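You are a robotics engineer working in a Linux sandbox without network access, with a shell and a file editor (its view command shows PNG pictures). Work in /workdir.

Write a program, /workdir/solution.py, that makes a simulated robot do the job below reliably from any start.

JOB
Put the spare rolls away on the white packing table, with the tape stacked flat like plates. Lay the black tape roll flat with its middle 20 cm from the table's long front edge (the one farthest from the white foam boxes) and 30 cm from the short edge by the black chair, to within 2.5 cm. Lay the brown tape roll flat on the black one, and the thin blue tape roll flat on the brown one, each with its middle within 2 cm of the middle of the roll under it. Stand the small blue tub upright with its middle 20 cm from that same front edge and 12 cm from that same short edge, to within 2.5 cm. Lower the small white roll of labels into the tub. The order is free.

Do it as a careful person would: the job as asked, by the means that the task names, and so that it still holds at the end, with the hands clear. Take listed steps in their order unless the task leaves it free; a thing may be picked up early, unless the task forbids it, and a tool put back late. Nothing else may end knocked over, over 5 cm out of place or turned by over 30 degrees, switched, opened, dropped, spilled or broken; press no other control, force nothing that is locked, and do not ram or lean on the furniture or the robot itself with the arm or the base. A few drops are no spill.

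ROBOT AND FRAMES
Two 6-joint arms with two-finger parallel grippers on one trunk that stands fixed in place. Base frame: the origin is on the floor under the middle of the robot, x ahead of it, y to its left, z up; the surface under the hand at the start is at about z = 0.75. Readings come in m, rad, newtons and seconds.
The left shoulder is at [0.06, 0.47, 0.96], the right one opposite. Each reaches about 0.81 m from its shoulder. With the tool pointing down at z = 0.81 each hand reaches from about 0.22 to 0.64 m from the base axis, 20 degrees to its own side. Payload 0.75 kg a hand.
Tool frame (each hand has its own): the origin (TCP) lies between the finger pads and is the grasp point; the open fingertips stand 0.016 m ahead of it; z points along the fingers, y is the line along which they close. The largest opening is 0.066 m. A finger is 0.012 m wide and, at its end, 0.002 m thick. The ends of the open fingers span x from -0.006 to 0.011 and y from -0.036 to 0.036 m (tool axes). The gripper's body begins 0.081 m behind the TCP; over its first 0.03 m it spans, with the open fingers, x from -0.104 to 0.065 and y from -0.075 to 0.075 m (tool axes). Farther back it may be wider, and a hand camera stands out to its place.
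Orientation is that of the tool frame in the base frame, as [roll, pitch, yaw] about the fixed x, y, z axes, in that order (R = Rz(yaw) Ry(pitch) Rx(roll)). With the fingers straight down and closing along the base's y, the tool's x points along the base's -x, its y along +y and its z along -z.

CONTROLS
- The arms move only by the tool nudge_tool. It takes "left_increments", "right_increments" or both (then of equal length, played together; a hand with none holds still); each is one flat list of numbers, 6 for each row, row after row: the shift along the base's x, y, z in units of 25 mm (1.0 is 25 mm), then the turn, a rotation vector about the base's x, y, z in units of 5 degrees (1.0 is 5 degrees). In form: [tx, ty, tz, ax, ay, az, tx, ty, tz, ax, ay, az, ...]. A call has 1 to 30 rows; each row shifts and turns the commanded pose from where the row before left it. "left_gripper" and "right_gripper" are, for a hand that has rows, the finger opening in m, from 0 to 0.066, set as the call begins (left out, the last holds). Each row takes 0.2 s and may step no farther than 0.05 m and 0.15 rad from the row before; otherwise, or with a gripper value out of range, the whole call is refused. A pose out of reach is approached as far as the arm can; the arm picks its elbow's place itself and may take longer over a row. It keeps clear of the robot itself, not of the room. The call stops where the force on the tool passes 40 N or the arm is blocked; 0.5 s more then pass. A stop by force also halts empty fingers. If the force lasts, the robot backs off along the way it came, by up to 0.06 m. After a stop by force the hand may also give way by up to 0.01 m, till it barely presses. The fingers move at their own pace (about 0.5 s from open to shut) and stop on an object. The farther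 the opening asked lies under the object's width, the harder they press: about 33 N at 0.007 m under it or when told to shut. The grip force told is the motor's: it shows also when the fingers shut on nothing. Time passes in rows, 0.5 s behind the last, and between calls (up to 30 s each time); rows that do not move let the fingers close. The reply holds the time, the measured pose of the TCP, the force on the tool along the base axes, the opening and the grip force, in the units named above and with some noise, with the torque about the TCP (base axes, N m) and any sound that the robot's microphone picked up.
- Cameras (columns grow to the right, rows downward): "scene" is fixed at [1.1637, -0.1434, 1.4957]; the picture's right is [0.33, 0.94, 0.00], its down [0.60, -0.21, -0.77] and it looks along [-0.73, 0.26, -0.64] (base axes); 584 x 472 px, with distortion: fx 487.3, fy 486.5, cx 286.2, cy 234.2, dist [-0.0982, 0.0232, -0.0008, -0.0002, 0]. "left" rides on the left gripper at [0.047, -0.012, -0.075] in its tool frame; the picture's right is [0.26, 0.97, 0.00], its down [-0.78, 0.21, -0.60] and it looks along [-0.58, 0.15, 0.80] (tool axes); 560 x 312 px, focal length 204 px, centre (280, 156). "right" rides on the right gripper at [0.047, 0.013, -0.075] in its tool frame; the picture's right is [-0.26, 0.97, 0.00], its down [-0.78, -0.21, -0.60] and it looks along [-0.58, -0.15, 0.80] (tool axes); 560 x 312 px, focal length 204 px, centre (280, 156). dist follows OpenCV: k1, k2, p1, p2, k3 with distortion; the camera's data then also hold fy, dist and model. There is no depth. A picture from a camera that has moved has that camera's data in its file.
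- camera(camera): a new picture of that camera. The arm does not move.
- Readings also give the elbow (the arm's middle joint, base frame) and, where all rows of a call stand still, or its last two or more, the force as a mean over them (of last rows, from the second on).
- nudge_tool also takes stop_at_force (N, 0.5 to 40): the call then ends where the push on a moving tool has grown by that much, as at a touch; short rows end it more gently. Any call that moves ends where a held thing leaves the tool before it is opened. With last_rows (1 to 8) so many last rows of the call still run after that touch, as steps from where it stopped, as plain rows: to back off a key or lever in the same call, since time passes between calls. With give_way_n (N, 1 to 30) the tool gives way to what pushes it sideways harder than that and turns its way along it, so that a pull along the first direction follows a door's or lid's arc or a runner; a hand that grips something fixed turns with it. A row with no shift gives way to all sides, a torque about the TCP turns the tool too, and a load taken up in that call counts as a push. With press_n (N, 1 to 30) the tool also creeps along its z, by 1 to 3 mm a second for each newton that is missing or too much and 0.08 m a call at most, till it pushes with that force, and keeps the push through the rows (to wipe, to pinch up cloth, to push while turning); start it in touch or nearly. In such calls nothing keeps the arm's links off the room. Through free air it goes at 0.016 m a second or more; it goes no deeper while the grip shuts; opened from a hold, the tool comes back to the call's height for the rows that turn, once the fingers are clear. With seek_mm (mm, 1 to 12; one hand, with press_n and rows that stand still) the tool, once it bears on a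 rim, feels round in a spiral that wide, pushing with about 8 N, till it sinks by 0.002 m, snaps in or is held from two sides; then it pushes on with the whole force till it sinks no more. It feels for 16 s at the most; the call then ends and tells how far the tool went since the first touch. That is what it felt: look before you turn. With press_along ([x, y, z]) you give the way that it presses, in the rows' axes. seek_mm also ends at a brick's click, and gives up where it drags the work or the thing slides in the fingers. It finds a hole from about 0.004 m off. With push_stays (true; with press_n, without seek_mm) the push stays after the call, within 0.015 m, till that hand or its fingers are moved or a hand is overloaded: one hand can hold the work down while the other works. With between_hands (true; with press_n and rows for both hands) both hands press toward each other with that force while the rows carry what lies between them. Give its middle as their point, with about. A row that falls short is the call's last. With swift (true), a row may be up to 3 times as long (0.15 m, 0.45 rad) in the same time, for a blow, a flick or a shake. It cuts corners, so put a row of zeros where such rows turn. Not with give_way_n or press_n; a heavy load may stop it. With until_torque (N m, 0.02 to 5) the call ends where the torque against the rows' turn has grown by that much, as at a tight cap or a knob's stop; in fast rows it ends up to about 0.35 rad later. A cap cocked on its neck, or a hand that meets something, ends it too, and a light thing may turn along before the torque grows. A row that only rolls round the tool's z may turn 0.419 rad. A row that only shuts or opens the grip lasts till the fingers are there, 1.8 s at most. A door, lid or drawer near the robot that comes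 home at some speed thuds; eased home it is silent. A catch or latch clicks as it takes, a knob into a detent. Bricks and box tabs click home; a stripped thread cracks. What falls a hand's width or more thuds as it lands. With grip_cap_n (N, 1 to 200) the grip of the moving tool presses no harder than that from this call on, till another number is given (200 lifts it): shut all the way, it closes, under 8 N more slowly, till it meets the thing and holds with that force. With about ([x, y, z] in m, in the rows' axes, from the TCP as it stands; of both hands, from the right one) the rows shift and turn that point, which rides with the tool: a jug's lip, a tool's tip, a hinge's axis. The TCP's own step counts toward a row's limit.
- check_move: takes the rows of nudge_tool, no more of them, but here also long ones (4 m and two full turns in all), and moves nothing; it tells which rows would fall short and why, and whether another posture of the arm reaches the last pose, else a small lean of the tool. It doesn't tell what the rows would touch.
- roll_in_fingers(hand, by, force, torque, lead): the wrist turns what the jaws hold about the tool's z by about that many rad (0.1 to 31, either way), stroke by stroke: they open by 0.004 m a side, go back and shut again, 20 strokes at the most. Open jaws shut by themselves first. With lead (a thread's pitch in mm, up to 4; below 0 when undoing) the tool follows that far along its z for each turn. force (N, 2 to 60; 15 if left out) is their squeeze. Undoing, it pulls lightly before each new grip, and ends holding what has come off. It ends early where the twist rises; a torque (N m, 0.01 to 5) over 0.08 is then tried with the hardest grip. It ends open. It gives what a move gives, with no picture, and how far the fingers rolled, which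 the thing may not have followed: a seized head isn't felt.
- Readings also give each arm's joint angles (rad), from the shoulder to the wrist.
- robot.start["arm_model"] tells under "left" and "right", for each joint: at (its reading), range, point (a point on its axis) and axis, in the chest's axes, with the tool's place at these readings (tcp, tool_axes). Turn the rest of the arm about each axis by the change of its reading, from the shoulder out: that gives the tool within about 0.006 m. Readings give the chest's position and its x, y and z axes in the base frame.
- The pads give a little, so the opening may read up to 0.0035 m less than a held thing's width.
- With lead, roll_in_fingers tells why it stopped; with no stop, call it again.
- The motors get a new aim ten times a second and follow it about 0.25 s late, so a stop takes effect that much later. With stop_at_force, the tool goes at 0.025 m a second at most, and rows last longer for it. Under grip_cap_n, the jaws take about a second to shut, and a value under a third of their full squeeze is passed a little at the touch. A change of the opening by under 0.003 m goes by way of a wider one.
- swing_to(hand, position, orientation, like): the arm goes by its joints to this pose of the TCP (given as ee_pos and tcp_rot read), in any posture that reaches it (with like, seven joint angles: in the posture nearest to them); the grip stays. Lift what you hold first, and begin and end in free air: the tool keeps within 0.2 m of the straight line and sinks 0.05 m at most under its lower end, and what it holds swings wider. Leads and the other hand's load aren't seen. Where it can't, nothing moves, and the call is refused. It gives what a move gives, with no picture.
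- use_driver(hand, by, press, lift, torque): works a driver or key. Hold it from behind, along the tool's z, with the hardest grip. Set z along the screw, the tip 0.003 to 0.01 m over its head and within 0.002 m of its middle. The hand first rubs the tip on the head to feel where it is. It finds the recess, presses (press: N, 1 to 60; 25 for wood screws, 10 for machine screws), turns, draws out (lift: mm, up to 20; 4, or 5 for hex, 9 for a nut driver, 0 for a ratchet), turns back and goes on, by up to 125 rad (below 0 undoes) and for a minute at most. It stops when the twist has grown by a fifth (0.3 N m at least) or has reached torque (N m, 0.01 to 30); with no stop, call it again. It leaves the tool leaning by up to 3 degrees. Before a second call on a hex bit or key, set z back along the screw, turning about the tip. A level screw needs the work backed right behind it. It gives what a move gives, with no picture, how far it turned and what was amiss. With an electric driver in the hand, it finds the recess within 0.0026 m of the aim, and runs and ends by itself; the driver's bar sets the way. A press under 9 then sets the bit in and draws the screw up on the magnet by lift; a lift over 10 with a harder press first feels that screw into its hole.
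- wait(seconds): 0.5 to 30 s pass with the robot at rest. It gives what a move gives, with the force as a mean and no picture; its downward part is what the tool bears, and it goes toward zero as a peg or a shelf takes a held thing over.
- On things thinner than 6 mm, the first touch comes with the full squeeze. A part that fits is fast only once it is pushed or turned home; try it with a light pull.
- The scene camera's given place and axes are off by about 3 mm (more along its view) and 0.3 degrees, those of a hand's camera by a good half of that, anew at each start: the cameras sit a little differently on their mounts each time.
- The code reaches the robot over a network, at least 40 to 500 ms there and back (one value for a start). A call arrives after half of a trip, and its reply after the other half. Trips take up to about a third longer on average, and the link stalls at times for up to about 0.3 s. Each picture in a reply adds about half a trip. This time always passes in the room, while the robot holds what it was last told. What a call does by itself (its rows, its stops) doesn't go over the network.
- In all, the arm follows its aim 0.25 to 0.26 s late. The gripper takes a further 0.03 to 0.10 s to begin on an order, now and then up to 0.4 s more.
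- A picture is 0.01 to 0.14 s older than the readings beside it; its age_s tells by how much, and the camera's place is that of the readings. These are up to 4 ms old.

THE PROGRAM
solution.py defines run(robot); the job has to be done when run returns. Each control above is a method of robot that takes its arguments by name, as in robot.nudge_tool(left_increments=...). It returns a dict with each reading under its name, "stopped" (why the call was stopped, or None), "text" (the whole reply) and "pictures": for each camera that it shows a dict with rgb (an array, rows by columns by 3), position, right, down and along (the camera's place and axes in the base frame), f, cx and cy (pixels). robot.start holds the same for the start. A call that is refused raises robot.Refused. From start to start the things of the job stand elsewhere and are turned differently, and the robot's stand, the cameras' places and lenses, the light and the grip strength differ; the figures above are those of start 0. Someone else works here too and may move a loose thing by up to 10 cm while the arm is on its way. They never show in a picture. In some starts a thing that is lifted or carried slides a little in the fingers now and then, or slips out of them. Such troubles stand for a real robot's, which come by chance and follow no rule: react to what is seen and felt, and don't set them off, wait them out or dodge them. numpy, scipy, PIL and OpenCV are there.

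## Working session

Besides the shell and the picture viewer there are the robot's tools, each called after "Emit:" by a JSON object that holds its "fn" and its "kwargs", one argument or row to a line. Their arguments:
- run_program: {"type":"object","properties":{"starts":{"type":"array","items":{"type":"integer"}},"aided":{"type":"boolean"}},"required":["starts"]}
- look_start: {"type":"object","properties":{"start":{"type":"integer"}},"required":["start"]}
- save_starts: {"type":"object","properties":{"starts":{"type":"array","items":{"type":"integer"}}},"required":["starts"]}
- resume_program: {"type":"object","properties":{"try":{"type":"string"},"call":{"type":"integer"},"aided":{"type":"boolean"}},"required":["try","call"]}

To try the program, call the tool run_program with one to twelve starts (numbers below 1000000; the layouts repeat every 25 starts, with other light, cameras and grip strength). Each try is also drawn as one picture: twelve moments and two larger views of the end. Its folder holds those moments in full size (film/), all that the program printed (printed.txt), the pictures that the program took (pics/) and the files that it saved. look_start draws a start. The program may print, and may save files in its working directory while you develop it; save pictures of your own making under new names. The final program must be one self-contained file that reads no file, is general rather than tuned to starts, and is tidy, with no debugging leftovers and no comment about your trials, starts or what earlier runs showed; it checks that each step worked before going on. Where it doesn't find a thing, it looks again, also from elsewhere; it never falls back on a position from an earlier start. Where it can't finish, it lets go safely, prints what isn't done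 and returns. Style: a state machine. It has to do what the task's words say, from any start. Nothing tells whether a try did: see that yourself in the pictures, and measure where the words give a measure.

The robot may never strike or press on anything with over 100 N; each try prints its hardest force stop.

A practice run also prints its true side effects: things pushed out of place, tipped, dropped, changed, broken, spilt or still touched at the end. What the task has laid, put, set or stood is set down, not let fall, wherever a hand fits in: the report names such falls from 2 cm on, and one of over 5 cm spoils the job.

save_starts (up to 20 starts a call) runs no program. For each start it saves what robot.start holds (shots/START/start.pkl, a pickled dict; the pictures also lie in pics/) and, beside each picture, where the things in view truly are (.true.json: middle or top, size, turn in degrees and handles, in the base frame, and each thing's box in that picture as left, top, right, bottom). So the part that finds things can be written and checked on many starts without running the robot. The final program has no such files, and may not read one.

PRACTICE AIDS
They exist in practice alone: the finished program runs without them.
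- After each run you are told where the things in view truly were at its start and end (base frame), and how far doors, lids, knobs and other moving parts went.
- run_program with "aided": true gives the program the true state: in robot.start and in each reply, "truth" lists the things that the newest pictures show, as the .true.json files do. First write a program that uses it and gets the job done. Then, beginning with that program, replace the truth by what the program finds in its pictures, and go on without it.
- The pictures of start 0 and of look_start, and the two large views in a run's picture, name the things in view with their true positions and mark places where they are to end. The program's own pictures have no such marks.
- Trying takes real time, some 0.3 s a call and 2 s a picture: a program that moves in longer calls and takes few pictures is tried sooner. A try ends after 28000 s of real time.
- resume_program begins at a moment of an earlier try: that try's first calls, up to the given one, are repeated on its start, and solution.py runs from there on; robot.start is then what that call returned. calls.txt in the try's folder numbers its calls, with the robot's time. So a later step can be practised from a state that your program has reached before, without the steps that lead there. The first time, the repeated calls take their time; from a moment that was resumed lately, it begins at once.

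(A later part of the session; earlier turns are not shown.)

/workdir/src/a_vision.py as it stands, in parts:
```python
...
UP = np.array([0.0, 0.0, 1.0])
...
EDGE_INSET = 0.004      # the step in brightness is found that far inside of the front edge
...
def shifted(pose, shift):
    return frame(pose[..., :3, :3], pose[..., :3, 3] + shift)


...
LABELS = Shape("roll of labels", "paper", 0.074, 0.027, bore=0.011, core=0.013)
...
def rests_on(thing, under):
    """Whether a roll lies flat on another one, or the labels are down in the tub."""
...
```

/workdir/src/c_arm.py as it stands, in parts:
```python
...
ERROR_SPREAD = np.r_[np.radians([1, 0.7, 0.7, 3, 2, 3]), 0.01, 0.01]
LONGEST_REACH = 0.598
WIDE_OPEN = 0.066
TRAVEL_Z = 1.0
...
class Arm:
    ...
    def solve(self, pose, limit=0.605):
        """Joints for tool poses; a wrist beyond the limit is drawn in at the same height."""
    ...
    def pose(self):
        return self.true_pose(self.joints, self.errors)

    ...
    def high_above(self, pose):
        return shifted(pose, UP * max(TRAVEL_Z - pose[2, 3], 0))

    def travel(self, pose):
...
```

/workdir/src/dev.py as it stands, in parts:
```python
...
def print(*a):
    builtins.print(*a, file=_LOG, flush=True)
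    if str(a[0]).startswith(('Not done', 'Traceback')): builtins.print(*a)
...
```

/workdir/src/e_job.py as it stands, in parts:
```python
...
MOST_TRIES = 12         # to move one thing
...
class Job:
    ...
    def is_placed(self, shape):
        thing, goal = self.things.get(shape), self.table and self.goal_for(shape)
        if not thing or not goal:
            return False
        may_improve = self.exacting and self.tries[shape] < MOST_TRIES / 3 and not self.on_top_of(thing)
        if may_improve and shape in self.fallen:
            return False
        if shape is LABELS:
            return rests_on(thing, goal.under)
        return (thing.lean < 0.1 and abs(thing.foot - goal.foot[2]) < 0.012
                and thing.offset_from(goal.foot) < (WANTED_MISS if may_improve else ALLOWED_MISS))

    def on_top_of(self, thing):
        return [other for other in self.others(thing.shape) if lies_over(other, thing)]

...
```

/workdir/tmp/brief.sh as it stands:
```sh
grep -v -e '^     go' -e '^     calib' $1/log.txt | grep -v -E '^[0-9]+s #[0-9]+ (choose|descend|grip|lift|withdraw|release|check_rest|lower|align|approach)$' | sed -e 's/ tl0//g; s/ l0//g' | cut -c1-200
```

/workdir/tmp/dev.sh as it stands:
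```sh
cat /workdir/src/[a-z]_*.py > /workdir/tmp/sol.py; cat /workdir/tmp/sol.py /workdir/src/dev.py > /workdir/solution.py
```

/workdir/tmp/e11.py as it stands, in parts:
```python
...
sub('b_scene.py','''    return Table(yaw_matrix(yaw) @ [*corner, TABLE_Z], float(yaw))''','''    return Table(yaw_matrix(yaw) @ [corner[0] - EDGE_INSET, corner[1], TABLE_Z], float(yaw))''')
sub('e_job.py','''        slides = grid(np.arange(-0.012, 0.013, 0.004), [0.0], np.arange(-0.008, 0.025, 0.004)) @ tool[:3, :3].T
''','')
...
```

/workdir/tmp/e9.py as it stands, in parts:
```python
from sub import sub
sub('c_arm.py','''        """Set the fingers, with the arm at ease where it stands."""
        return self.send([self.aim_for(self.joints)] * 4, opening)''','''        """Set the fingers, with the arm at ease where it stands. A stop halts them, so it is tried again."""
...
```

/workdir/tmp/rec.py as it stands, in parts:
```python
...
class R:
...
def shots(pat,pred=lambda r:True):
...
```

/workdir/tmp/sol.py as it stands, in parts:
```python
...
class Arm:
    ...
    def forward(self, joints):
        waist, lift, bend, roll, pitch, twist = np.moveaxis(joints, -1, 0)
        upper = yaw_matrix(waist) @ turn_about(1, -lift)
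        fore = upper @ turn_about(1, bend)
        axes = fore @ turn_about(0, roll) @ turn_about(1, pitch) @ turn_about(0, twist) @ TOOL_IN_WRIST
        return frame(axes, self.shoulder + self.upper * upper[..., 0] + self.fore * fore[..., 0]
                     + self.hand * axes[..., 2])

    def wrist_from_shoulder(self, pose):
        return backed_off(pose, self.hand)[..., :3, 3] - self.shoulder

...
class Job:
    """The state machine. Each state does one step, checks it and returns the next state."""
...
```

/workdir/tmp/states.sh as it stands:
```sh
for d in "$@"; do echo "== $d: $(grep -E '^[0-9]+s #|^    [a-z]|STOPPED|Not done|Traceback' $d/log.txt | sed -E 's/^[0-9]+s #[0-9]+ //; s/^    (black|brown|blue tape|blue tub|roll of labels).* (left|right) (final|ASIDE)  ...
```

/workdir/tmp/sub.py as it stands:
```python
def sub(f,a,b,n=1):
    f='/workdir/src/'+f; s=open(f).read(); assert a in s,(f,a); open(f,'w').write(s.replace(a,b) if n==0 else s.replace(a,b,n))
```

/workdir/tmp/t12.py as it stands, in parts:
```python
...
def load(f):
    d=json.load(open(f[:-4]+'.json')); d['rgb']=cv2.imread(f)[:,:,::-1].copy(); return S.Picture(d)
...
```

Emit:
{"fn": "run_program", "kwargs": {
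  "starts": [312,313,314,315,316,317,318,319,320,321,322,323]
}}

```text
start 312: the program ran to its end; ended at 283 s after 169 calls; force stops 0; side effects: none; picture: runs/026_start312/film.png
truly, at the start (base frame, m): duct tape middle [0.318, 0.274, 0.774], turned -92.0 degrees; front packing table strip top [0.315, 0.447, 0.75], turned -90.0 degrees; packing tape roll middle [0.301, 0.0, 0.774], turned -90.0 degrees; masking tape middle [0.615, 0.235, 0.762], turned 122.0 degrees; blue tub middle [0.571, 0.073, 0.794], turned -90.0 degrees; label roll middle [0.264, 0.151, 0.787], turned 175.0 degrees; blue tray top [0.571, 0.073, 0.754], turned -90.0 degrees; marker pen middle [0.331, 0.6, 0.759], turned -90.0 degrees; front teal parcel middle [0.657, 0.499, 0.784]
truly, at the end (base frame, m): duct tape middle [0.39, 0.141, 0.774], turned -85.0 degrees; front packing table strip top [0.315, 0.447, 0.75], turned -90.0 degrees; packing tape roll middle [0.393, 0.139, 0.822], turned -69.0 degrees; masking tape middle [0.397, 0.138, 0.858], turned 91.0 degrees; blue tub middle [0.385, -0.04, 0.794], turned -140.0 degrees; label roll middle [0.388, -0.04, 0.791], turned 125.0 degrees; kitchen scale tare button middle [0.155, -0.914, 0.839], slid to -0.0 (shut 0.0, open 0.002); crossed-out label middle [-0.009, -0.92, 0.821], turned -90.0 degrees; shipping label middle [-0.063, -0.92, 0.821], turned -90.0 degrees; label backing sheet middle [-0.09, -0.92, 0.82], turned -90.0 degrees; marker pen middle [0.331, 0.6, 0.759], turned -90.0 degrees; kitchen scale middle [0.21, -1.0, 0.829], turned 180.0 degrees; left grey cupboard door middle [0.073, -0.827, 0.65], turned to 0.0 degrees (shut 0.0, open 108.0); shipping label middle [-0.171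, -0.92, 0.821], turned -90.0 degrees
truly, parts that move: left grey cupboard door turns from 0 (shut) to 108 (open) degrees: 0 at the start, 0 to 0 on the way, 0 at the end; kitchen scale tare button slides from 0 (shut) to 2 (open) mm: -0 at the start, -0 to -0 on the way, -0 at the end

start 313: the program ran to its end; ended at 295 s after 159 calls; force stops 0; side effects: none; picture: runs/026_start313/film.png
truly, at the start (base frame, m): duct tape middle [0.269, 0.309, 0.774], turned -174.0 degrees; front packing table strip top [0.315, 0.447, 0.75], turned -90.0 degrees; packing tape roll middle [0.251, -0.02, 0.774], turned 160.0 degrees; masking tape middle [0.522, 0.229, 0.762], turned 15.0 degrees; blue tub middle [0.55, 0.059, 0.794], turned -90.0 degrees; label roll middle [0.265, 0.132, 0.787], turned -140.0 degrees
truly, at the end (base frame, m): duct tape middle [0.382, 0.141, 0.774], turned 177.0 degrees; front packing table strip top [0.315, 0.447, 0.75], turned -90.0 degrees; packing tape roll middle [0.385, 0.138, 0.822], turned 171.0 degrees; masking tape middle [0.387, 0.138, 0.858], turned -16.0 degrees; blue tub middle [0.383, -0.04, 0.794], turned -141.0 degrees; label roll middle [0.382, -0.045, 0.791], turned 170.0 degrees; kitchen scale tare button middle [0.155, -0.914, 0.839], slid to -0.0 (shut 0.0, open 0.002); crossed-out label middle [-0.009, -0.92, 0.821], turned -90.0 degrees; shipping label middle [-0.063, -0.92, 0.821], turned -90.0 degrees; label backing sheet middle [-0.09, -0.92, 0.82], turned -90.0 degrees; marker pen middle [0.311, 0.6, 0.759], turned -90.0 degrees; kitchen scale middle [0.21, -1.0, 0.829], turned 180.0 degrees; left grey cupboard door middle [0.073, -0.827, 0.65], turned to 0.0 degrees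 (shut 0.0, open 108.0); shipping label middle [-0.171, -0.92, 0.821], turned -90.0 degrees
truly, parts that move: left grey cupboard door turns from 0 (shut) to 108 (open) degrees: 0 at the start, 0 to 0 on the way, 0 at the end; kitchen scale tare button slides from 0 (shut) to 2 (open) mm: -0 at the start, -0 to -0 on the way, -0 at the end

start 314: the program ran to its end; ended at 296 s after 164 calls; force stops 0; side effects: none; picture: runs/026_start314/film.png
truly, at the start (base frame, m): duct tape middle [0.283, 0.24, 0.774], turned -3.0 degrees; front packing table strip top [0.315, 0.397, 0.75], turned -90.0 degrees; packing tape roll middle [0.32, -0.053, 0.774], turned -180.0 degrees; masking tape middle [0.555, 0.171, 0.762], turned -64.0 degrees; blue tub middle [0.573, -0.004, 0.794], turned -90.0 degrees; label roll middle [0.28, 0.1, 0.787], turned -90.0 degrees; blue tray top [0.573, -0.004, 0.754], turned -90.0 degrees; marker pen middle [0.33, 0.55, 0.759], turned -90.0 degrees
truly, at the end (base frame, m): duct tape middle [0.378, 0.091, 0.774], turned -27.0 degrees; front packing table strip top [0.315, 0.397, 0.75], turned -90.0 degrees; packing tape roll middle [0.379, 0.09, 0.822], turned 178.0 degrees; masking tape middle [0.383, 0.09, 0.858], turned -83.0 degrees; blue tub middle [0.385, -0.09, 0.794], turned -70.0 degrees; label roll middle [0.386, -0.088, 0.791], turned -100.0 degrees; kitchen scale tare button middle [0.155, -0.964, 0.839], slid to -0.0 (shut 0.0, open 0.002); crossed-out label middle [-0.009, -0.97, 0.821], turned -90.0 degrees; shipping label middle [-0.063, -0.97, 0.821], turned -90.0 degrees; label backing sheet middle [-0.09, -0.97, 0.82], turned -90.0 degrees; marker pen middle [0.33, 0.55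, 0.759], turned -90.0 degrees; shipping label middle [-0.117, -0.97, 0.821], turned -90.0 degrees; left grey cupboard door middle [0.073, -0.877, 0.65], turned to 0.0 degrees (shut 0.0, open 108.0); shipping label middle [-0.171, -0.97, 0.821], turned -90.0 degrees; kitchen scale middle [0.21, -1.05, 0.829], turned 180.0 degrees
truly, parts that move: left grey cupboard door turns from 0 (shut) to 108 (open) degrees: 0 at the start, 0 to 0 on the way, 0 at the end; kitchen scale tare button slides from 0 (shut) to 2 (open) mm: -0 at the start, -0 to -0 on the way, -0 at the end

start 315: the program ran to its end; ended at 251 s after 164 calls; force stops 0; side effects: none; picture: runs/026_start315/film.png
truly, at the start (base frame, m): duct tape middle [0.309, 0.232, 0.774], turned -178.0 degrees; front packing table strip top [0.315, 0.347, 0.75], turned -90.0 degrees; packing tape roll middle [0.269, -0.104, 0.774], turned 76.0 degrees; masking tape middle [0.539, 0.144, 0.762], turned 141.0 degrees; blue tub middle [0.525, -0.18, 0.794], turned -90.0 degrees; label roll middle [0.279, 0.079, 0.787], turned 101.0 degrees; marker pen middle [0.332, 0.5, 0.759], turned -90.0 degrees
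truly, at the end (base frame, m): duct tape middle [0.389, 0.033, 0.774], turned 170.0 degrees; front packing table strip top [0.315, 0.347, 0.75], turned -90.0 degrees; packing tape roll middle [0.392, 0.031, 0.822], turned 36.0 degrees; masking tape middle [0.397, 0.03, 0.858], turned 106.0 degrees; blue tub middle [0.391, -0.138, 0.794], turned -51.0 degrees; label roll middle [0.393, -0.135, 0.791], turned 111.0 degrees; blue tray top [0.391, -0.138, 0.754], turned -51.0 degrees; kitchen scale tare button middle [0.155, -1.014, 0.839], slid to -0.0 (shut 0.0, open 0.002); crossed-out label middle [-0.009, -1.02, 0.821], turned -90.0 degrees; marker pen middle [0.332, 0.5, 0.759], turned -90.0 degrees; shipping label middle [-0.063, -1.02, 0.821], turned -90.0 degrees; label backing sheet middle [-0.09, -1.02, 0.82], turned -90.0 degrees; shipping label middle [-0.117, -1.02, 0.821], turned -90.0 degrees; left grey cupboard door middle [0.073, -0.927, 0.65], turned to 0.0 degrees (shut 0.0, open 108.0)
truly, parts that move: left grey cupboard door turns from 0 (shut) to 108 (open) degrees: 0 at the start, 0 to 0 on the way, 0 at the end; kitchen scale tare button slides from 0 (shut) to 2 (open) mm: -0 at the start, -0 to -0 on the way, -0 at the end

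start 316: the program ran to its end; ended at 232 s after 146 calls; force stops 0; side effects: none; picture: runs/026_start316/film.png
truly, at the start (base frame, m): duct tape middle [0.315, 0.119, 0.774], turned -178.0 degrees; front packing table strip top [0.315, 0.297, 0.75], turned -90.0 degrees; packing tape roll middle [0.276, -0.167, 0.774], turned 37.0 degrees; masking tape middle [0.54, 0.075, 0.762], turned 42.0 degrees; blue tub middle [0.641, -0.187, 0.794], turned -90.0 degrees; label roll middle [0.265, -0.013, 0.787], turned 167.0 degrees; blue tray top [0.641, -0.187, 0.754], turned -90.0 degrees
truly, at the end (base frame, m): duct tape middle [0.387, -0.012, 0.774], turned -169.0 degrees; front packing table strip top [0.315, 0.297, 0.75], turned -90.0 degrees; packing tape roll middle [0.378, -0.019, 0.822], turned 32.0 degrees; masking tape middle [0.379, -0.017, 0.858], turned 22.0 degrees; blue tub middle [0.385, -0.188, 0.794], turned -39.0 degrees; label roll middle [0.386, -0.186, 0.791], turned -172.0 degrees; kitchen scale tare button middle [0.155, -1.064, 0.839], slid to -0.0 (shut 0.0, open 0.002); marker pen middle [0.33, 0.45, 0.759], turned -90.0 degrees
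truly, parts that move: kitchen scale tare button slides from 0 (shut) to 2 (open) mm: -0 at the start, -0 to -0 on the way, -0 at the end

start 317: the program ran to its end; ended at 319 s after 193 calls; force stops 0; side effects: none; picture: runs/026_start317/film.png
truly, at the start (base frame, m): duct tape middle [0.382, 0.184, 0.774], turned 91.0 degrees; front packing table strip top [0.365, 0.347, 0.75], turned -90.0 degrees; packing tape roll middle [0.36, -0.112, 0.774], turned -23.0 degrees; masking tape middle [0.587, 0.12, 0.762], turned -80.0 degrees; blue tub middle [0.669, -0.156, 0.794], turned -90.0 degrees; label roll middle [0.33, 0.05, 0.787], turned -90.0 degrees; blue tray top [0.669, -0.156, 0.754], turned -90.0 degrees; marker pen middle [0.38, 0.5, 0.759], turned -90.0 degrees
truly, at the end (base frame, m): duct tape middle [0.435, 0.036, 0.774], turned 90.0 degrees; front packing table strip top [0.365, 0.347, 0.75], turned -90.0 degrees; packing tape roll middle [0.436, 0.037, 0.822], turned 4.0 degrees; masking tape middle [0.437, 0.034, 0.858], turned -100.0 degrees; blue tub middle [0.432, -0.147, 0.794], turned -20.0 degrees; label roll middle [0.435, -0.148, 0.791], turned -51.0 degrees; blue tray top [0.432, -0.147, 0.754], turned -20.0 degrees; crossed-out label middle [0.041, -1.02, 0.821], turned -90.0 degrees; kitchen scale tare button middle [0.205, -1.014, 0.839], slid to -0.0 (shut 0.0, open 0.002); shipping label middle [-0.013, -1.02, 0.821], turned -90.0 degrees; label backing sheet middle [-0.04, -1.02, 0.82], turned -90.0 degrees; shipping label middle [-0.067, -1.02, 0.821], turned -90.0 degrees; marker pen middle [0.38, 0.5, 0.759], turned -90.0 degrees; shipping label middle [-0.121, -1.02, 0.821], turned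 -90.0 degrees; left grey cupboard door middle [0.123, -0.927, 0.65], turned to 0.0 degrees (shut 0.0, open 108.0)
truly, parts that move: left grey cupboard door turns from 0 (shut) to 108 (open) degrees: 0 at the start, 0 to 0 on the way, 0 at the end; kitchen scale tare button slides from 0 (shut) to 2 (open) mm: -0 at the start, -0 to -0 on the way, -0 at the end

start 318: the program ran to its end; ended at 268 s after 168 calls; force stops 1, the hardest at 40 N; side effects: none; picture: runs/026_start318/film.png
truly, at the start (base frame, m): duct tape middle [0.34, 0.184, 0.774], turned -90.0 degrees; front packing table strip top [0.365, 0.347, 0.75], turned -90.0 degrees; packing tape roll middle [0.34, -0.097, 0.774], turned -109.0 degrees; masking tape middle [0.65, 0.128, 0.762], turned 65.0 degrees; blue tub middle [0.58, -0.144, 0.794], turned -90.0 degrees; label roll middle [0.324, 0.052, 0.787], turned 13.0 degrees
truly, at the end (base frame, m): duct tape middle [0.437, 0.038, 0.774], turned -90.0 degrees; front packing table strip top [0.365, 0.347, 0.75], turned -90.0 degrees; packing tape roll middle [0.439, 0.037, 0.822], turned -78.0 degrees; masking tape middle [0.443, 0.037, 0.858], turned 44.0 degrees; blue tub middle [0.44, -0.14, 0.794], turned -39.0 degrees; label roll middle [0.439, -0.139, 0.791], turned 38.0 degrees; blue tray top [0.44, -0.14, 0.754], turned -39.0 degrees; kitchen scale tare button middle [0.205, -1.014, 0.839], slid to -0.0 (shut 0.0, open 0.002); crossed-out label middle [0.041, -1.02, 0.821], turned -90.0 degrees; shipping label middle [-0.013, -1.02, 0.821], turned -90.0 degrees; label backing sheet middle [-0.04, -1.02, 0.82], turned -90.0 degrees; shipping label middle [-0.067, -1.02, 0.821], turned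 -90.0 degrees; marker pen middle [0.35, 0.484, 0.759], turned -90.0 degrees; left grey cupboard door middle [0.123, -0.927, 0.65], turned to 0.0 degrees (shut 0.0, open 108.0); shipping label middle [-0.121, -1.02, 0.821], turned -90.0 degrees
truly, parts that move: left grey cupboard door turns from 0 (shut) to 108 (open) degrees: 0 at the start, 0 to 0 on the way, 0 at the end; kitchen scale tare button slides from 0 (shut) to 2 (open) mm: -0 at the start, -0 to -0 on the way, -0 at the end

start 319: the program ran to its end; ended at 266 s after 165 calls; force stops 0; side effects: none; picture: runs/026_start319/film.png
truly, at the start (base frame, m): duct tape middle [0.279, 0.118, 0.774], turned 85.0 degrees; front packing table strip top [0.315, 0.297, 0.75], turned -90.0 degrees; packing tape roll middle [0.283, -0.145, 0.774], turned 0.0 degrees; masking tape middle [0.543, 0.061, 0.762], turned -125.0 degrees; blue tub middle [0.618, -0.125, 0.794], turned -90.0 degrees; label roll middle [0.27, -0.02, 0.787], turned -82.0 degrees
truly, at the end (base frame, m): duct tape middle [0.385, -0.01, 0.774], turned 118.0 degrees; front packing table strip top [0.315, 0.297, 0.75], turned -90.0 degrees; packing tape roll middle [0.386, -0.01, 0.822], turned -7.0 degrees; masking tape middle [0.386, -0.014, 0.858], turned -124.0 degrees; blue tub middle [0.384, -0.187, 0.794], turned -40.0 degrees; label roll middle [0.386, -0.184, 0.791], turned -62.0 degrees; kitchen scale tare button middle [0.155, -1.064, 0.839], slid to -0.0 (shut 0.0, open 0.002); marker pen middle [0.328, 0.45, 0.759], turned -90.0 degrees; crossed-out label middle [-0.009, -1.07, 0.821], turned -90.0 degrees
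truly, parts that move: kitchen scale tare button slides from 0 (shut) to 2 (open) mm: -0 at the start, -0 to -0 on the way, -0 at the end

start 320: the program ran to its end; ended at 242 s after 150 calls; force stops 0; side effects: none; picture: runs/026_start320/film.png
truly, at the start (base frame, m): duct tape middle [0.267, 0.15, 0.774], turned -90.0 degrees; front packing table strip top [0.315, 0.297, 0.75], turned -90.0 degrees; packing tape roll middle [0.283, -0.139, 0.774], turned -5.0 degrees; masking tape middle [0.534, 0.085, 0.762], turned 10.0 degrees; blue tub middle [0.637, -0.084, 0.794], turned -90.0 degrees; label roll middle [0.272, -0.012, 0.787], turned 159.0 degrees; blue tray top [0.637, -0.084, 0.754], turned -90.0 degrees
truly, at the end (base frame, m): duct tape middle [0.388, -0.008, 0.774], turned -81.0 degrees; front packing table strip top [0.315, 0.297, 0.75], turned -90.0 degrees; packing tape roll middle [0.388, -0.008, 0.822], turned -8.0 degrees; masking tape middle [0.389, -0.009, 0.858], turned 4.0 degrees; blue tub middle [0.391, -0.192, 0.794], turned -110.0 degrees; label roll middle [0.394, -0.19, 0.791], turned 107.0 degrees; marker pen middle [0.277, 0.45, 0.759], turned -90.0 degrees; kitchen scale tare button middle [0.155, -1.064, 0.839], slid to -0.0 (shut 0.0, open 0.002); crossed-out label middle [-0.009, -1.07, 0.821], turned -90.0 degrees
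truly, parts that move: kitchen scale tare button slides from 0 (shut) to 2 (open) mm: -0 at the start, -0 to -0 on the way, -0 at the end

start 321: the program ran to its end; ended at 241 s after 161 calls; force stops 2, the hardest at 40 N; side effects: none; picture: runs/026_start321/film.png
truly, at the start (base frame, m): duct tape middle [0.291, 0.279, 0.774], turned 173.0 degrees; front packing table strip top [0.315, 0.397, 0.75], turned -90.0 degrees; packing tape roll middle [0.247, -0.053, 0.774], turned 160.0 degrees; masking tape middle [0.53, 0.19, 0.762], turned -90.0 degrees; blue tub middle [0.574, 0.034, 0.794], turned -90.0 degrees; label roll middle [0.262, 0.123, 0.787], turned 142.0 degrees
truly, at the end (base frame, m): duct tape middle [0.382, 0.086, 0.774], turned 165.0 degrees; front packing table strip top [0.315, 0.397, 0.75], turned -90.0 degrees; packing tape roll middle [0.385, 0.085, 0.822], turned -172.0 degrees; masking tape middle [0.386, 0.083, 0.858], turned -123.0 degrees; blue tub middle [0.383, -0.087, 0.794], turned -70.0 degrees; label roll middle [0.385, -0.088, 0.791], turned 73.0 degrees; kitchen scale tare button middle [0.155, -0.964, 0.839], slid to -0.0 (shut 0.0, open 0.002); crossed-out label middle [-0.009, -0.97, 0.821], turned -90.0 degrees; marker pen middle [0.3, 0.56, 0.759], turned -90.0 degrees; shipping label middle [-0.063, -0.97, 0.821], turned -90.0 degrees; label backing sheet middle [-0.09, -0.97, 0.82], turned -90.0 degrees; shipping label middle [-0.117, -0.97, 0.821], turned -90.0 degrees; left grey cupboard door middle [0.073, -0.877, 0.65], turned to 0.0 degrees (shut 0.0, open 108.0); kitchen scale middle [0.21, -1.05, 0.829], turned 180.0 degrees
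truly, parts that move: left grey cupboard door turns from 0 (shut) to 108 (open) degrees: 0 at the start, 0 to 0 on the way, 0 at the end; kitchen scale tare button slides from 0 (shut) to 2 (open) mm: -0 at the start, -0 to -0 on the way, -0 at the end

start 322: the program ran to its end; ended at 290 s after 184 calls; force stops 0; side effects: none; picture: runs/026_start322/film.png
truly, at the start (base frame, m): duct tape middle [0.325, 0.2, 0.774], turned -90.0 degrees; front packing table strip top [0.315, 0.347, 0.75], turned -90.0 degrees; packing tape roll middle [0.314, -0.119, 0.774], turned -175.0 degrees; masking tape middle [0.556, 0.122, 0.762], turned 77.0 degrees; blue tub middle [0.506, -0.132, 0.794], turned -90.0 degrees; label roll middle [0.276, 0.048, 0.787], turned 173.0 degrees; marker pen middle [0.335, 0.5, 0.759], turned -90.0 degrees
truly, at the end (base frame, m): duct tape middle [0.387, 0.035, 0.774], turned -100.0 degrees; front packing table strip top [0.315, 0.347, 0.75], turned -90.0 degrees; packing tape roll middle [0.39, 0.039, 0.822], turned -168.0 degrees; masking tape middle [0.391, 0.037, 0.858], turned 76.0 degrees; blue tub middle [0.392, -0.137, 0.794], turned -51.0 degrees; label roll middle [0.394, -0.134, 0.791], turned -174.0 degrees; kitchen scale tare button middle [0.155, -1.014, 0.839], slid to -0.0 (shut 0.0, open 0.002); crossed-out label middle [-0.009, -1.02, 0.821], turned -90.0 degrees; marker pen middle [0.335, 0.5, 0.759], turned -90.0 degrees; shipping label middle [-0.063, -1.02, 0.821], turned -90.0 degrees; label backing sheet middle [-0.09, -1.02, 0.82], turned -90.0 degrees; left grey cupboard door middle [0.073, -0.927, 0.65], turned to 0.0 degrees (shut 0.0, open 108.0); shipping label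 middle [-0.117, -1.02, 0.821], turned -90.0 degrees
truly, parts that move: left grey cupboard door turns from 0 (shut) to 108 (open) degrees: 0 at the start, 0 to 0 on the way, 0 at the end; kitchen scale tare button slides from 0 (shut) to 2 (open) mm: -0 at the start, -0 to -0 on the way, -0 at the end

start 323: the program ran to its end; ended at 272 s after 190 calls; force stops 0; side effects: none; picture: runs/026_start323/film.png
truly, at the start (base frame, m): duct tape middle [0.318, 0.2, 0.774], turned -90.0 degrees; front packing table strip top [0.365, 0.347, 0.75], turned -90.0 degrees; packing tape roll middle [0.292, -0.078, 0.774], turned -15.0 degrees; masking tape middle [0.65, 0.145, 0.762], turned 11.0 degrees; blue tub middle [0.649, -0.166, 0.794], turned -90.0 degrees; label roll middle [0.321, 0.078, 0.787], turned 70.0 degrees; blue tray top [0.649, -0.166, 0.754], turned -90.0 degrees
truly, at the end (base frame, m): duct tape middle [0.435, 0.047, 0.774], turned -120.0 degrees; front packing table strip top [0.365, 0.347, 0.75], turned -90.0 degrees; packing tape roll middle [0.438, 0.044, 0.822], turned -17.0 degrees; masking tape middle [0.44, 0.043, 0.858], turned -12.0 degrees; blue tub middle [0.436, -0.133, 0.794], turned -40.0 degrees; label roll middle [0.436, -0.128, 0.791], turned 90.0 degrees; blue tray top [0.436, -0.133, 0.754], turned -40.0 degrees; crossed-out label middle [0.041, -1.02, 0.821], turned -90.0 degrees; shipping label middle [-0.013, -1.02, 0.821], turned -90.0 degrees; kitchen scale tare button middle [0.205, -1.014, 0.839], slid to -0.0 (shut 0.0, open 0.002); label backing sheet middle [-0.04, -1.02, 0.82], turned -90.0 degrees; shipping label middle [-0.067, -1.02, 0.821], turned -90.0 degrees;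 marker pen middle [0.328, 0.5, 0.759], turned -90.0 degrees; shipping label middle [-0.121, -1.02, 0.821], turned -90.0 degrees; left grey cupboard door middle [0.123, -0.927, 0.65], turned to 0.0 degrees (shut 0.0, open 108.0)
truly, parts that move: left grey cupboard door turns from 0 (shut) to 108 (open) degrees: 0 at the start, 0 to 0 on the way, 0 at the end; kitchen scale tare button slides from 0 (shut) to 2 (open) mm: -0 at the start, -0 to -0 on the way, -0 at the end
```

```bash
cd /workdir; sh tmp/states.sh runs/026_* | sed -E 's/\[[^]]*\] OK /./g'; grep -B5 -A4 STOPPED runs/026_start318/log.txt runs/026_start321/log.txt -h | grep -v find# | cut -c1-150
```

```text
== runs/026_start312: [black left final 0.03 t0] approach descend grip lift carry STOP#19(the held thing left ) lost withdraw .....choose finish 
== runs/026_start313: .[brown left final 0.00 t0] approach descend withdraw ....choose finish 
== runs/026_start314: [black left final 0.07 t0] approach descend withdraw .....choose finish 
== runs/026_start315: .[brown left final 0.24 t10] approach descend withdraw ....choose finish 
== runs/026_start316: .....choose finish 
== runs/026_start317: ...[roll of labels right final 0.58 t10] approach descend grip lift carry align STOP#110(the held thing left ) lost withdraw [roll of labels right final 1.44 t0] approach descend grip lift carry STOP#129(the held thing left ) lost withdraw ..choose finish 
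== runs/026_start318: .survey STOP#31(the force on the too) choose .[blue tub right final 0.19 t11] approach descend withdraw ...choose finish 
== runs/026_start319: [black left final 0.05 t0] approach descend withdraw .....choose finish 
== runs/026_start320: .....choose finish 
== runs/026_start321: [black left final 0.08 t10] approach descend withdraw ...survey STOP#100(the force on the too) STOP#101(the force on the too) choose ..choose finish 
== runs/026_start322: .[brown right final 0.26 t0] approach descend withdraw .....choose finish 
== runs/026_start323: [black left final 0.02 t0] approach descend withdraw ......choose finish 
44s #27 release
46s #28 withdraw
     go#29 miss [ 0.5  2.1 -0.1] F [-2.6  1.  -8.6] gap 46.4 
48s #29 survey
     go#30 miss [-0.5  0.4 -2.7] F [-24.2  23.2 -11.2] gap 46.4 
   STOPPED call 31 stopped in row 4 (left hand): the force on the tool passed its limit at 40 N (the readings are from after the stop); the commanded 
     go#33 miss [ 2.3 -1.3  3.2] F [1.4 0.1 7.7] gap 46.4 
58s #34 choose
    brown tape roll left final cost 0.63 tilt 20 [335.8 -99.9 774. ] [433.2  34.7 798. ]
--
144s #96 release
146s #97 withdraw
     go#98 miss [0.3 1.8 1.8] F [ 0.4  3.2 -9. ] gap 36.2 
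147s #98 survey
     go#99 miss [ 0.8  1.1 -3.1] F [-10.3  32.   -8.8] gap 36.2 
   STOPPED call 100 stopped in row 3 (left hand): the force on the tool passed its limit at 40 N (the readings are from after the stop); the commanded
   STOPPED call 101 stopped in row 4 (left hand): the force on the tool passed its limit at 40 N (the readings are from after the stop); the commanded
     go#104 miss [ 1.3 -0.6  4.1] F [-1.2  0.6  6.7] gap 36.2 
160s #105 choose
    roll of labels right final cost 1.96 tilt 20 [252.5 125.5 787. ] [374.4 -86.5 754. ]
```

```bash
cd /workdir/tmp; cat > t47.py <<'EOF'
from rec import *
import re
rows=[]
for d in sorted(glob.glob('/workdir/runs/02[56]_*')):
    D=pickle.load(open(d+'/shots.pkl','rb')); job=S.Job(R(D['start']))
    L=pickle.load(open(d+'/joints.pkl','rb'))
    gos=re.findall(r'go#(\d+) miss \[([^]]*)\] F \[([^]]*)\] gap (\S+) ?(contact)?',open(d+'/log.txt').read())
    # match go lines to drives by order: swings have no go line
    i=0
    for rec in L:
        side,free,ok,j0,h0,s0,a0,path,j1,h1,a1,gap=rec; arm=job.arms[side=='right']
        swing=len(path)>1 and np.allclose(np.diff(path,axis=0),path[1]-path[0],atol=1e-9)
        if swing or i>=len(gos): continue
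        g=gos[i]; i+=1
        if abs(float(g[3])-gap*1000)>.06: break
        if free and ok:
            F=np.array(g[2].split(),float); reach=np.linalg.norm(arm.wrist_from_shoulder(arm.forward(j1)))
            rows.append((reach,j1[2],np.linalg.norm(F),arm.forward(j1)[2,3]))
print(arm.upper,arm.fore,arm.hand,arm.shoulder); rows=np.array(rows)
for lo,hi in zip([0,.3,.4,.5,.54,.56,.57,.58,.59],[.3,.4,.5,.54,.56,.57,.58,.59,.62]):
    m=(rows[:,0]>=lo)&(rows[:,0]<hi)
    if m.any(): print(lo,hi,m.sum(),'bend %.2f F mean %.0f max %.0f'%(rows[m,1].mean(),rows[m,2].mean(),rows[m,2].max()),'high:',(rows[m,3]>.98).sum())
EOF
python t47.py; sh brief.sh ../runs/026_start317 | sed -n '/roll of labels/,/blue tape/p' | sed -e 's/black q.*| navy/navy/' | cut -c1-150 | head -50
```

```text
0.30579355781311024 0.30002176587707763 0.19971747544969617 [0.1 0.5 1. ]
0 0.3 6 bend 2.13 F mean 11 max 14 high: 0
0.3 0.4 156 bend 1.89 F mean 10 max 16 high: 55
0.4 0.5 29 bend 1.51 F mean 13 max 21 high: 4
0.5 0.54 23 bend 1.04 F mean 18 max 25 high: 1
0.54 0.56 23 bend 0.89 F mean 22 max 28 high: 0
0.56 0.57 1 bend 0.77 F mean 11 max 11 high: 0
    roll of labels right final cost 0.58 tilt 10 [329.4  46.9 787. ] [ 434.  -147.2  754. ]
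     find#97  []
     locate#98 paper q0.95 s1.00 [328.5  48.1 786.4] [-0.9  1.2 -0.6]
     locate#100 paper q0.96 s1.00 [328.8  48.1 786.6] [-0.7  1.2 -0.4]
     locate#103 paper q0.87 s0.91 [328.9  47.6 786.8] [-0.5  0.6 -0.2]
     hold#106 True [0.06, 0.92, 0.91, 0.91] paper q0.92 s0.84 l1 [329.5  48.  787.4] [10.   0.8 48.6] [-9.7  0.5] gap 52.4
178s #106 carry
     hold#108 True [0.94] paper q0.94 s0.83 l1 [ 433.1 -144.5  906.6] [ 9.7  0.8 48.7] [-10.1   0.2] gap 52.7
     find#109  []
     locate#109 navy q0.91 s0.31 [ 431.  -145.   793.2] [-3.   2.3 -0.8]
   STOPPED call 110 stopped in row 2 (right hand): the held thing left the tool; the commanded pose is now the measured one
   SOUND call 110 heard: thud
186s #110 lost
188s #111 survey
     find#115 navy q0.96 s1.00 [ 432.5 -150.4  794. ] | paper q0.96 s1.00 [ 428.8
    roll of labels right final cost 1.44 tilt 0 [ 428.8 -152.7  791. ] [ 432.5 -150.4  754. ]
     find#119  []
     locate#120 paper q0.96 s1.00 [ 427.7 -151.9  792.1] [-1.1  0.8  1.1]
     locate#122 paper q0.96 s1.00 [ 427.8 -152.4  792.3] [-1.   0.3  1.3]
     locate#125 paper q0.95 s0.90 [ 428.1 -152.7  792.2] [-0.7 -0.   1.2]
     hold#128 True [0.9] paper q0.90 s0.78 [ 426.3 -150.8  818.9] [-0.4  0.6 23.3] [-0.4  0.6] gap 52.5
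216s #128 carry
   STOPPED call 129 stopped in row 6 (right hand): the held thing left the tool; the commanded pose is now the measured one
     hold#130 False [0.08, 0.12, 0.12, 0.13] paper q0.13 s0.15 [ 433.8 -151.9  903.9] [-0.4  0.6 23.3] [-0.4  0.6] gap 0.0
218s #130 lost
221s #131 survey
     find#135 navy q0.97 s1.00 [ 432.6 -150.1  794. ] | paper q0.96 s1.00 [ 420.3
    roll of labels right final cost 3.19 tilt 10 [ 420.3 -148.8  791. ] [ 432.6 -150.1  754. ]
     find#139  []
     locate#140 paper q0.91 s1.00 [ 421.  -148.5  792.2] [0.7 0.4 1.2]
     locate#143 paper q0.96 s1.00 [ 421.1 -148.3  792.4] [0.8 0.5 1.4]
     locate#146 paper q0.95 s0.90 [ 421.1 -148.2  792. ] [0.8 0.6 1. ]
     hold#149 True [0.95] paper q0.95 s0.80 [ 421.7 -146.5  819. ] [-4.8  1.1 33.1] [ 9.7 -0.2] gap 52.8
250s #149 carry
     hold#151 True [0.92] paper q0.92 s0.82 l1 [ 435.7 -147.3  902.4] [-4.3  1.6 34. ] [ 9.4 -0.1] gap 52.8
     find#152  []
     locate#152 navy q0.93 s0.50 [ 432.6 -150.5  792.9] [ 0.  -0.4 -1.1]
266s #161 survey
     find#165 navy q0.94 s0.99 [ 432.8 -149.8  794. ] | paper q0.96 s1.00 [ 434.1
    blue tape roll left final cost 0.35 tilt 20 [587.1 117.6 762.5] [435.8  34.6 846. ]
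```

```bash
cd /workdir/tmp; cat > e12.py <<'EOF'
from sub import sub
sub('c_arm.py','''        return shifted(pose, UP * max(TRAVEL_Z - pose[2, 3], 0))
''','''        """The pose at the height for travel, drawn in so that the elbow stays bent."""
        return self.forward(self.solve(shifted(pose, UP * max(TRAVEL_Z - pose[2, 3], 0)), TRAVEL_REACH))
''')
sub('c_arm.py','''LONGEST_REACH = 0.598
''','''LONGEST_REACH = 0.598   # from the shoulder to the wrist
TRAVEL_REACH = 0.555    # a straighter arm reads its friction as a large force
''')
sub('e_job.py','''        may_improve = self.exacting and self.tries[shape] < MOST_TRIES / 3 and not self.on_top_of(thing)
        if may_improve and shape in self.fallen:
            return False
        if shape is LABELS:
            return rests_on(thing, goal.under)
''','''        may_move = self.exacting and not self.on_top_of(thing)
        if may_move and shape in self.fallen:
            return False
        if shape is LABELS:
            return rests_on(thing, goal.under)
        may_improve = may_move and self.tries[shape] < MOST_TRIES / 3
''')
EOF
python e12.py; sh dev.sh
sh states.sh ../runs/026_start323 | cut -c1-400; sh brief.sh ../runs/026_start316 | sed -n '/brown tape roll/,/blue tub/p' | cut -c1-150
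```

```text
== ../runs/026_start323: [black left final 0.02 t0] approach descend withdraw [black left final 0.05 t0] OK [brown left final 0.20 t0] OK [blue tub right final 1.59 t30] OK [blue tub right final 0.04 t4] OK [roll of labels right final 0.77 t20] OK [blue tape left final 1.15 t30] OK choose finish 
    brown tape roll right final cost 0.03 tilt 0 [ 275.9 -168.8  774. ] [386.8 -12.9 798. ]
     find#38  []
     locate#39 brown q0.91 s0.66 [ 275.7 -168.8  774.2] [-0.1 -0.   0.2]
     locate#41 brown q0.91 s0.56 [ 276.  -168.9  774.1] [ 0.1 -0.1  0.1]
     locate#44 brown q0.76 s0.48 [ 276.1 -169.1  774.1] [ 0.2 -0.3  0.1]
     hold#47 True [0.69, 0.75, 0.78, 0.75] brown q0.78 s0.23 [ 273.  -167.9  804.9] [ 3.6 46.5  6.5] [ 0.1 -0.3] gap 16.7
78s #47 carry
     hold#49 True [0.77] brown q0.77 s0.23 l1 [384.4 -15.3 839. ] [ 2.9 47.1  6.1] [-0.5 -0.2] gap 17.0
     find#50  []
91s #57 survey
     find#62 black q0.90 s0.22 [386.7 -12.9 774. ] | brown q0.80 s1.00 [385.8 -10.6 822. ] | blue q0.92 s1.00 [540.9  73.9 762.5] | navy q0.87 s1.00 [
    blue tub right final cost 0.89 tilt 20 [ 642.8 -188.9  794. ] [ 382.9 -192.3  750. ]
```

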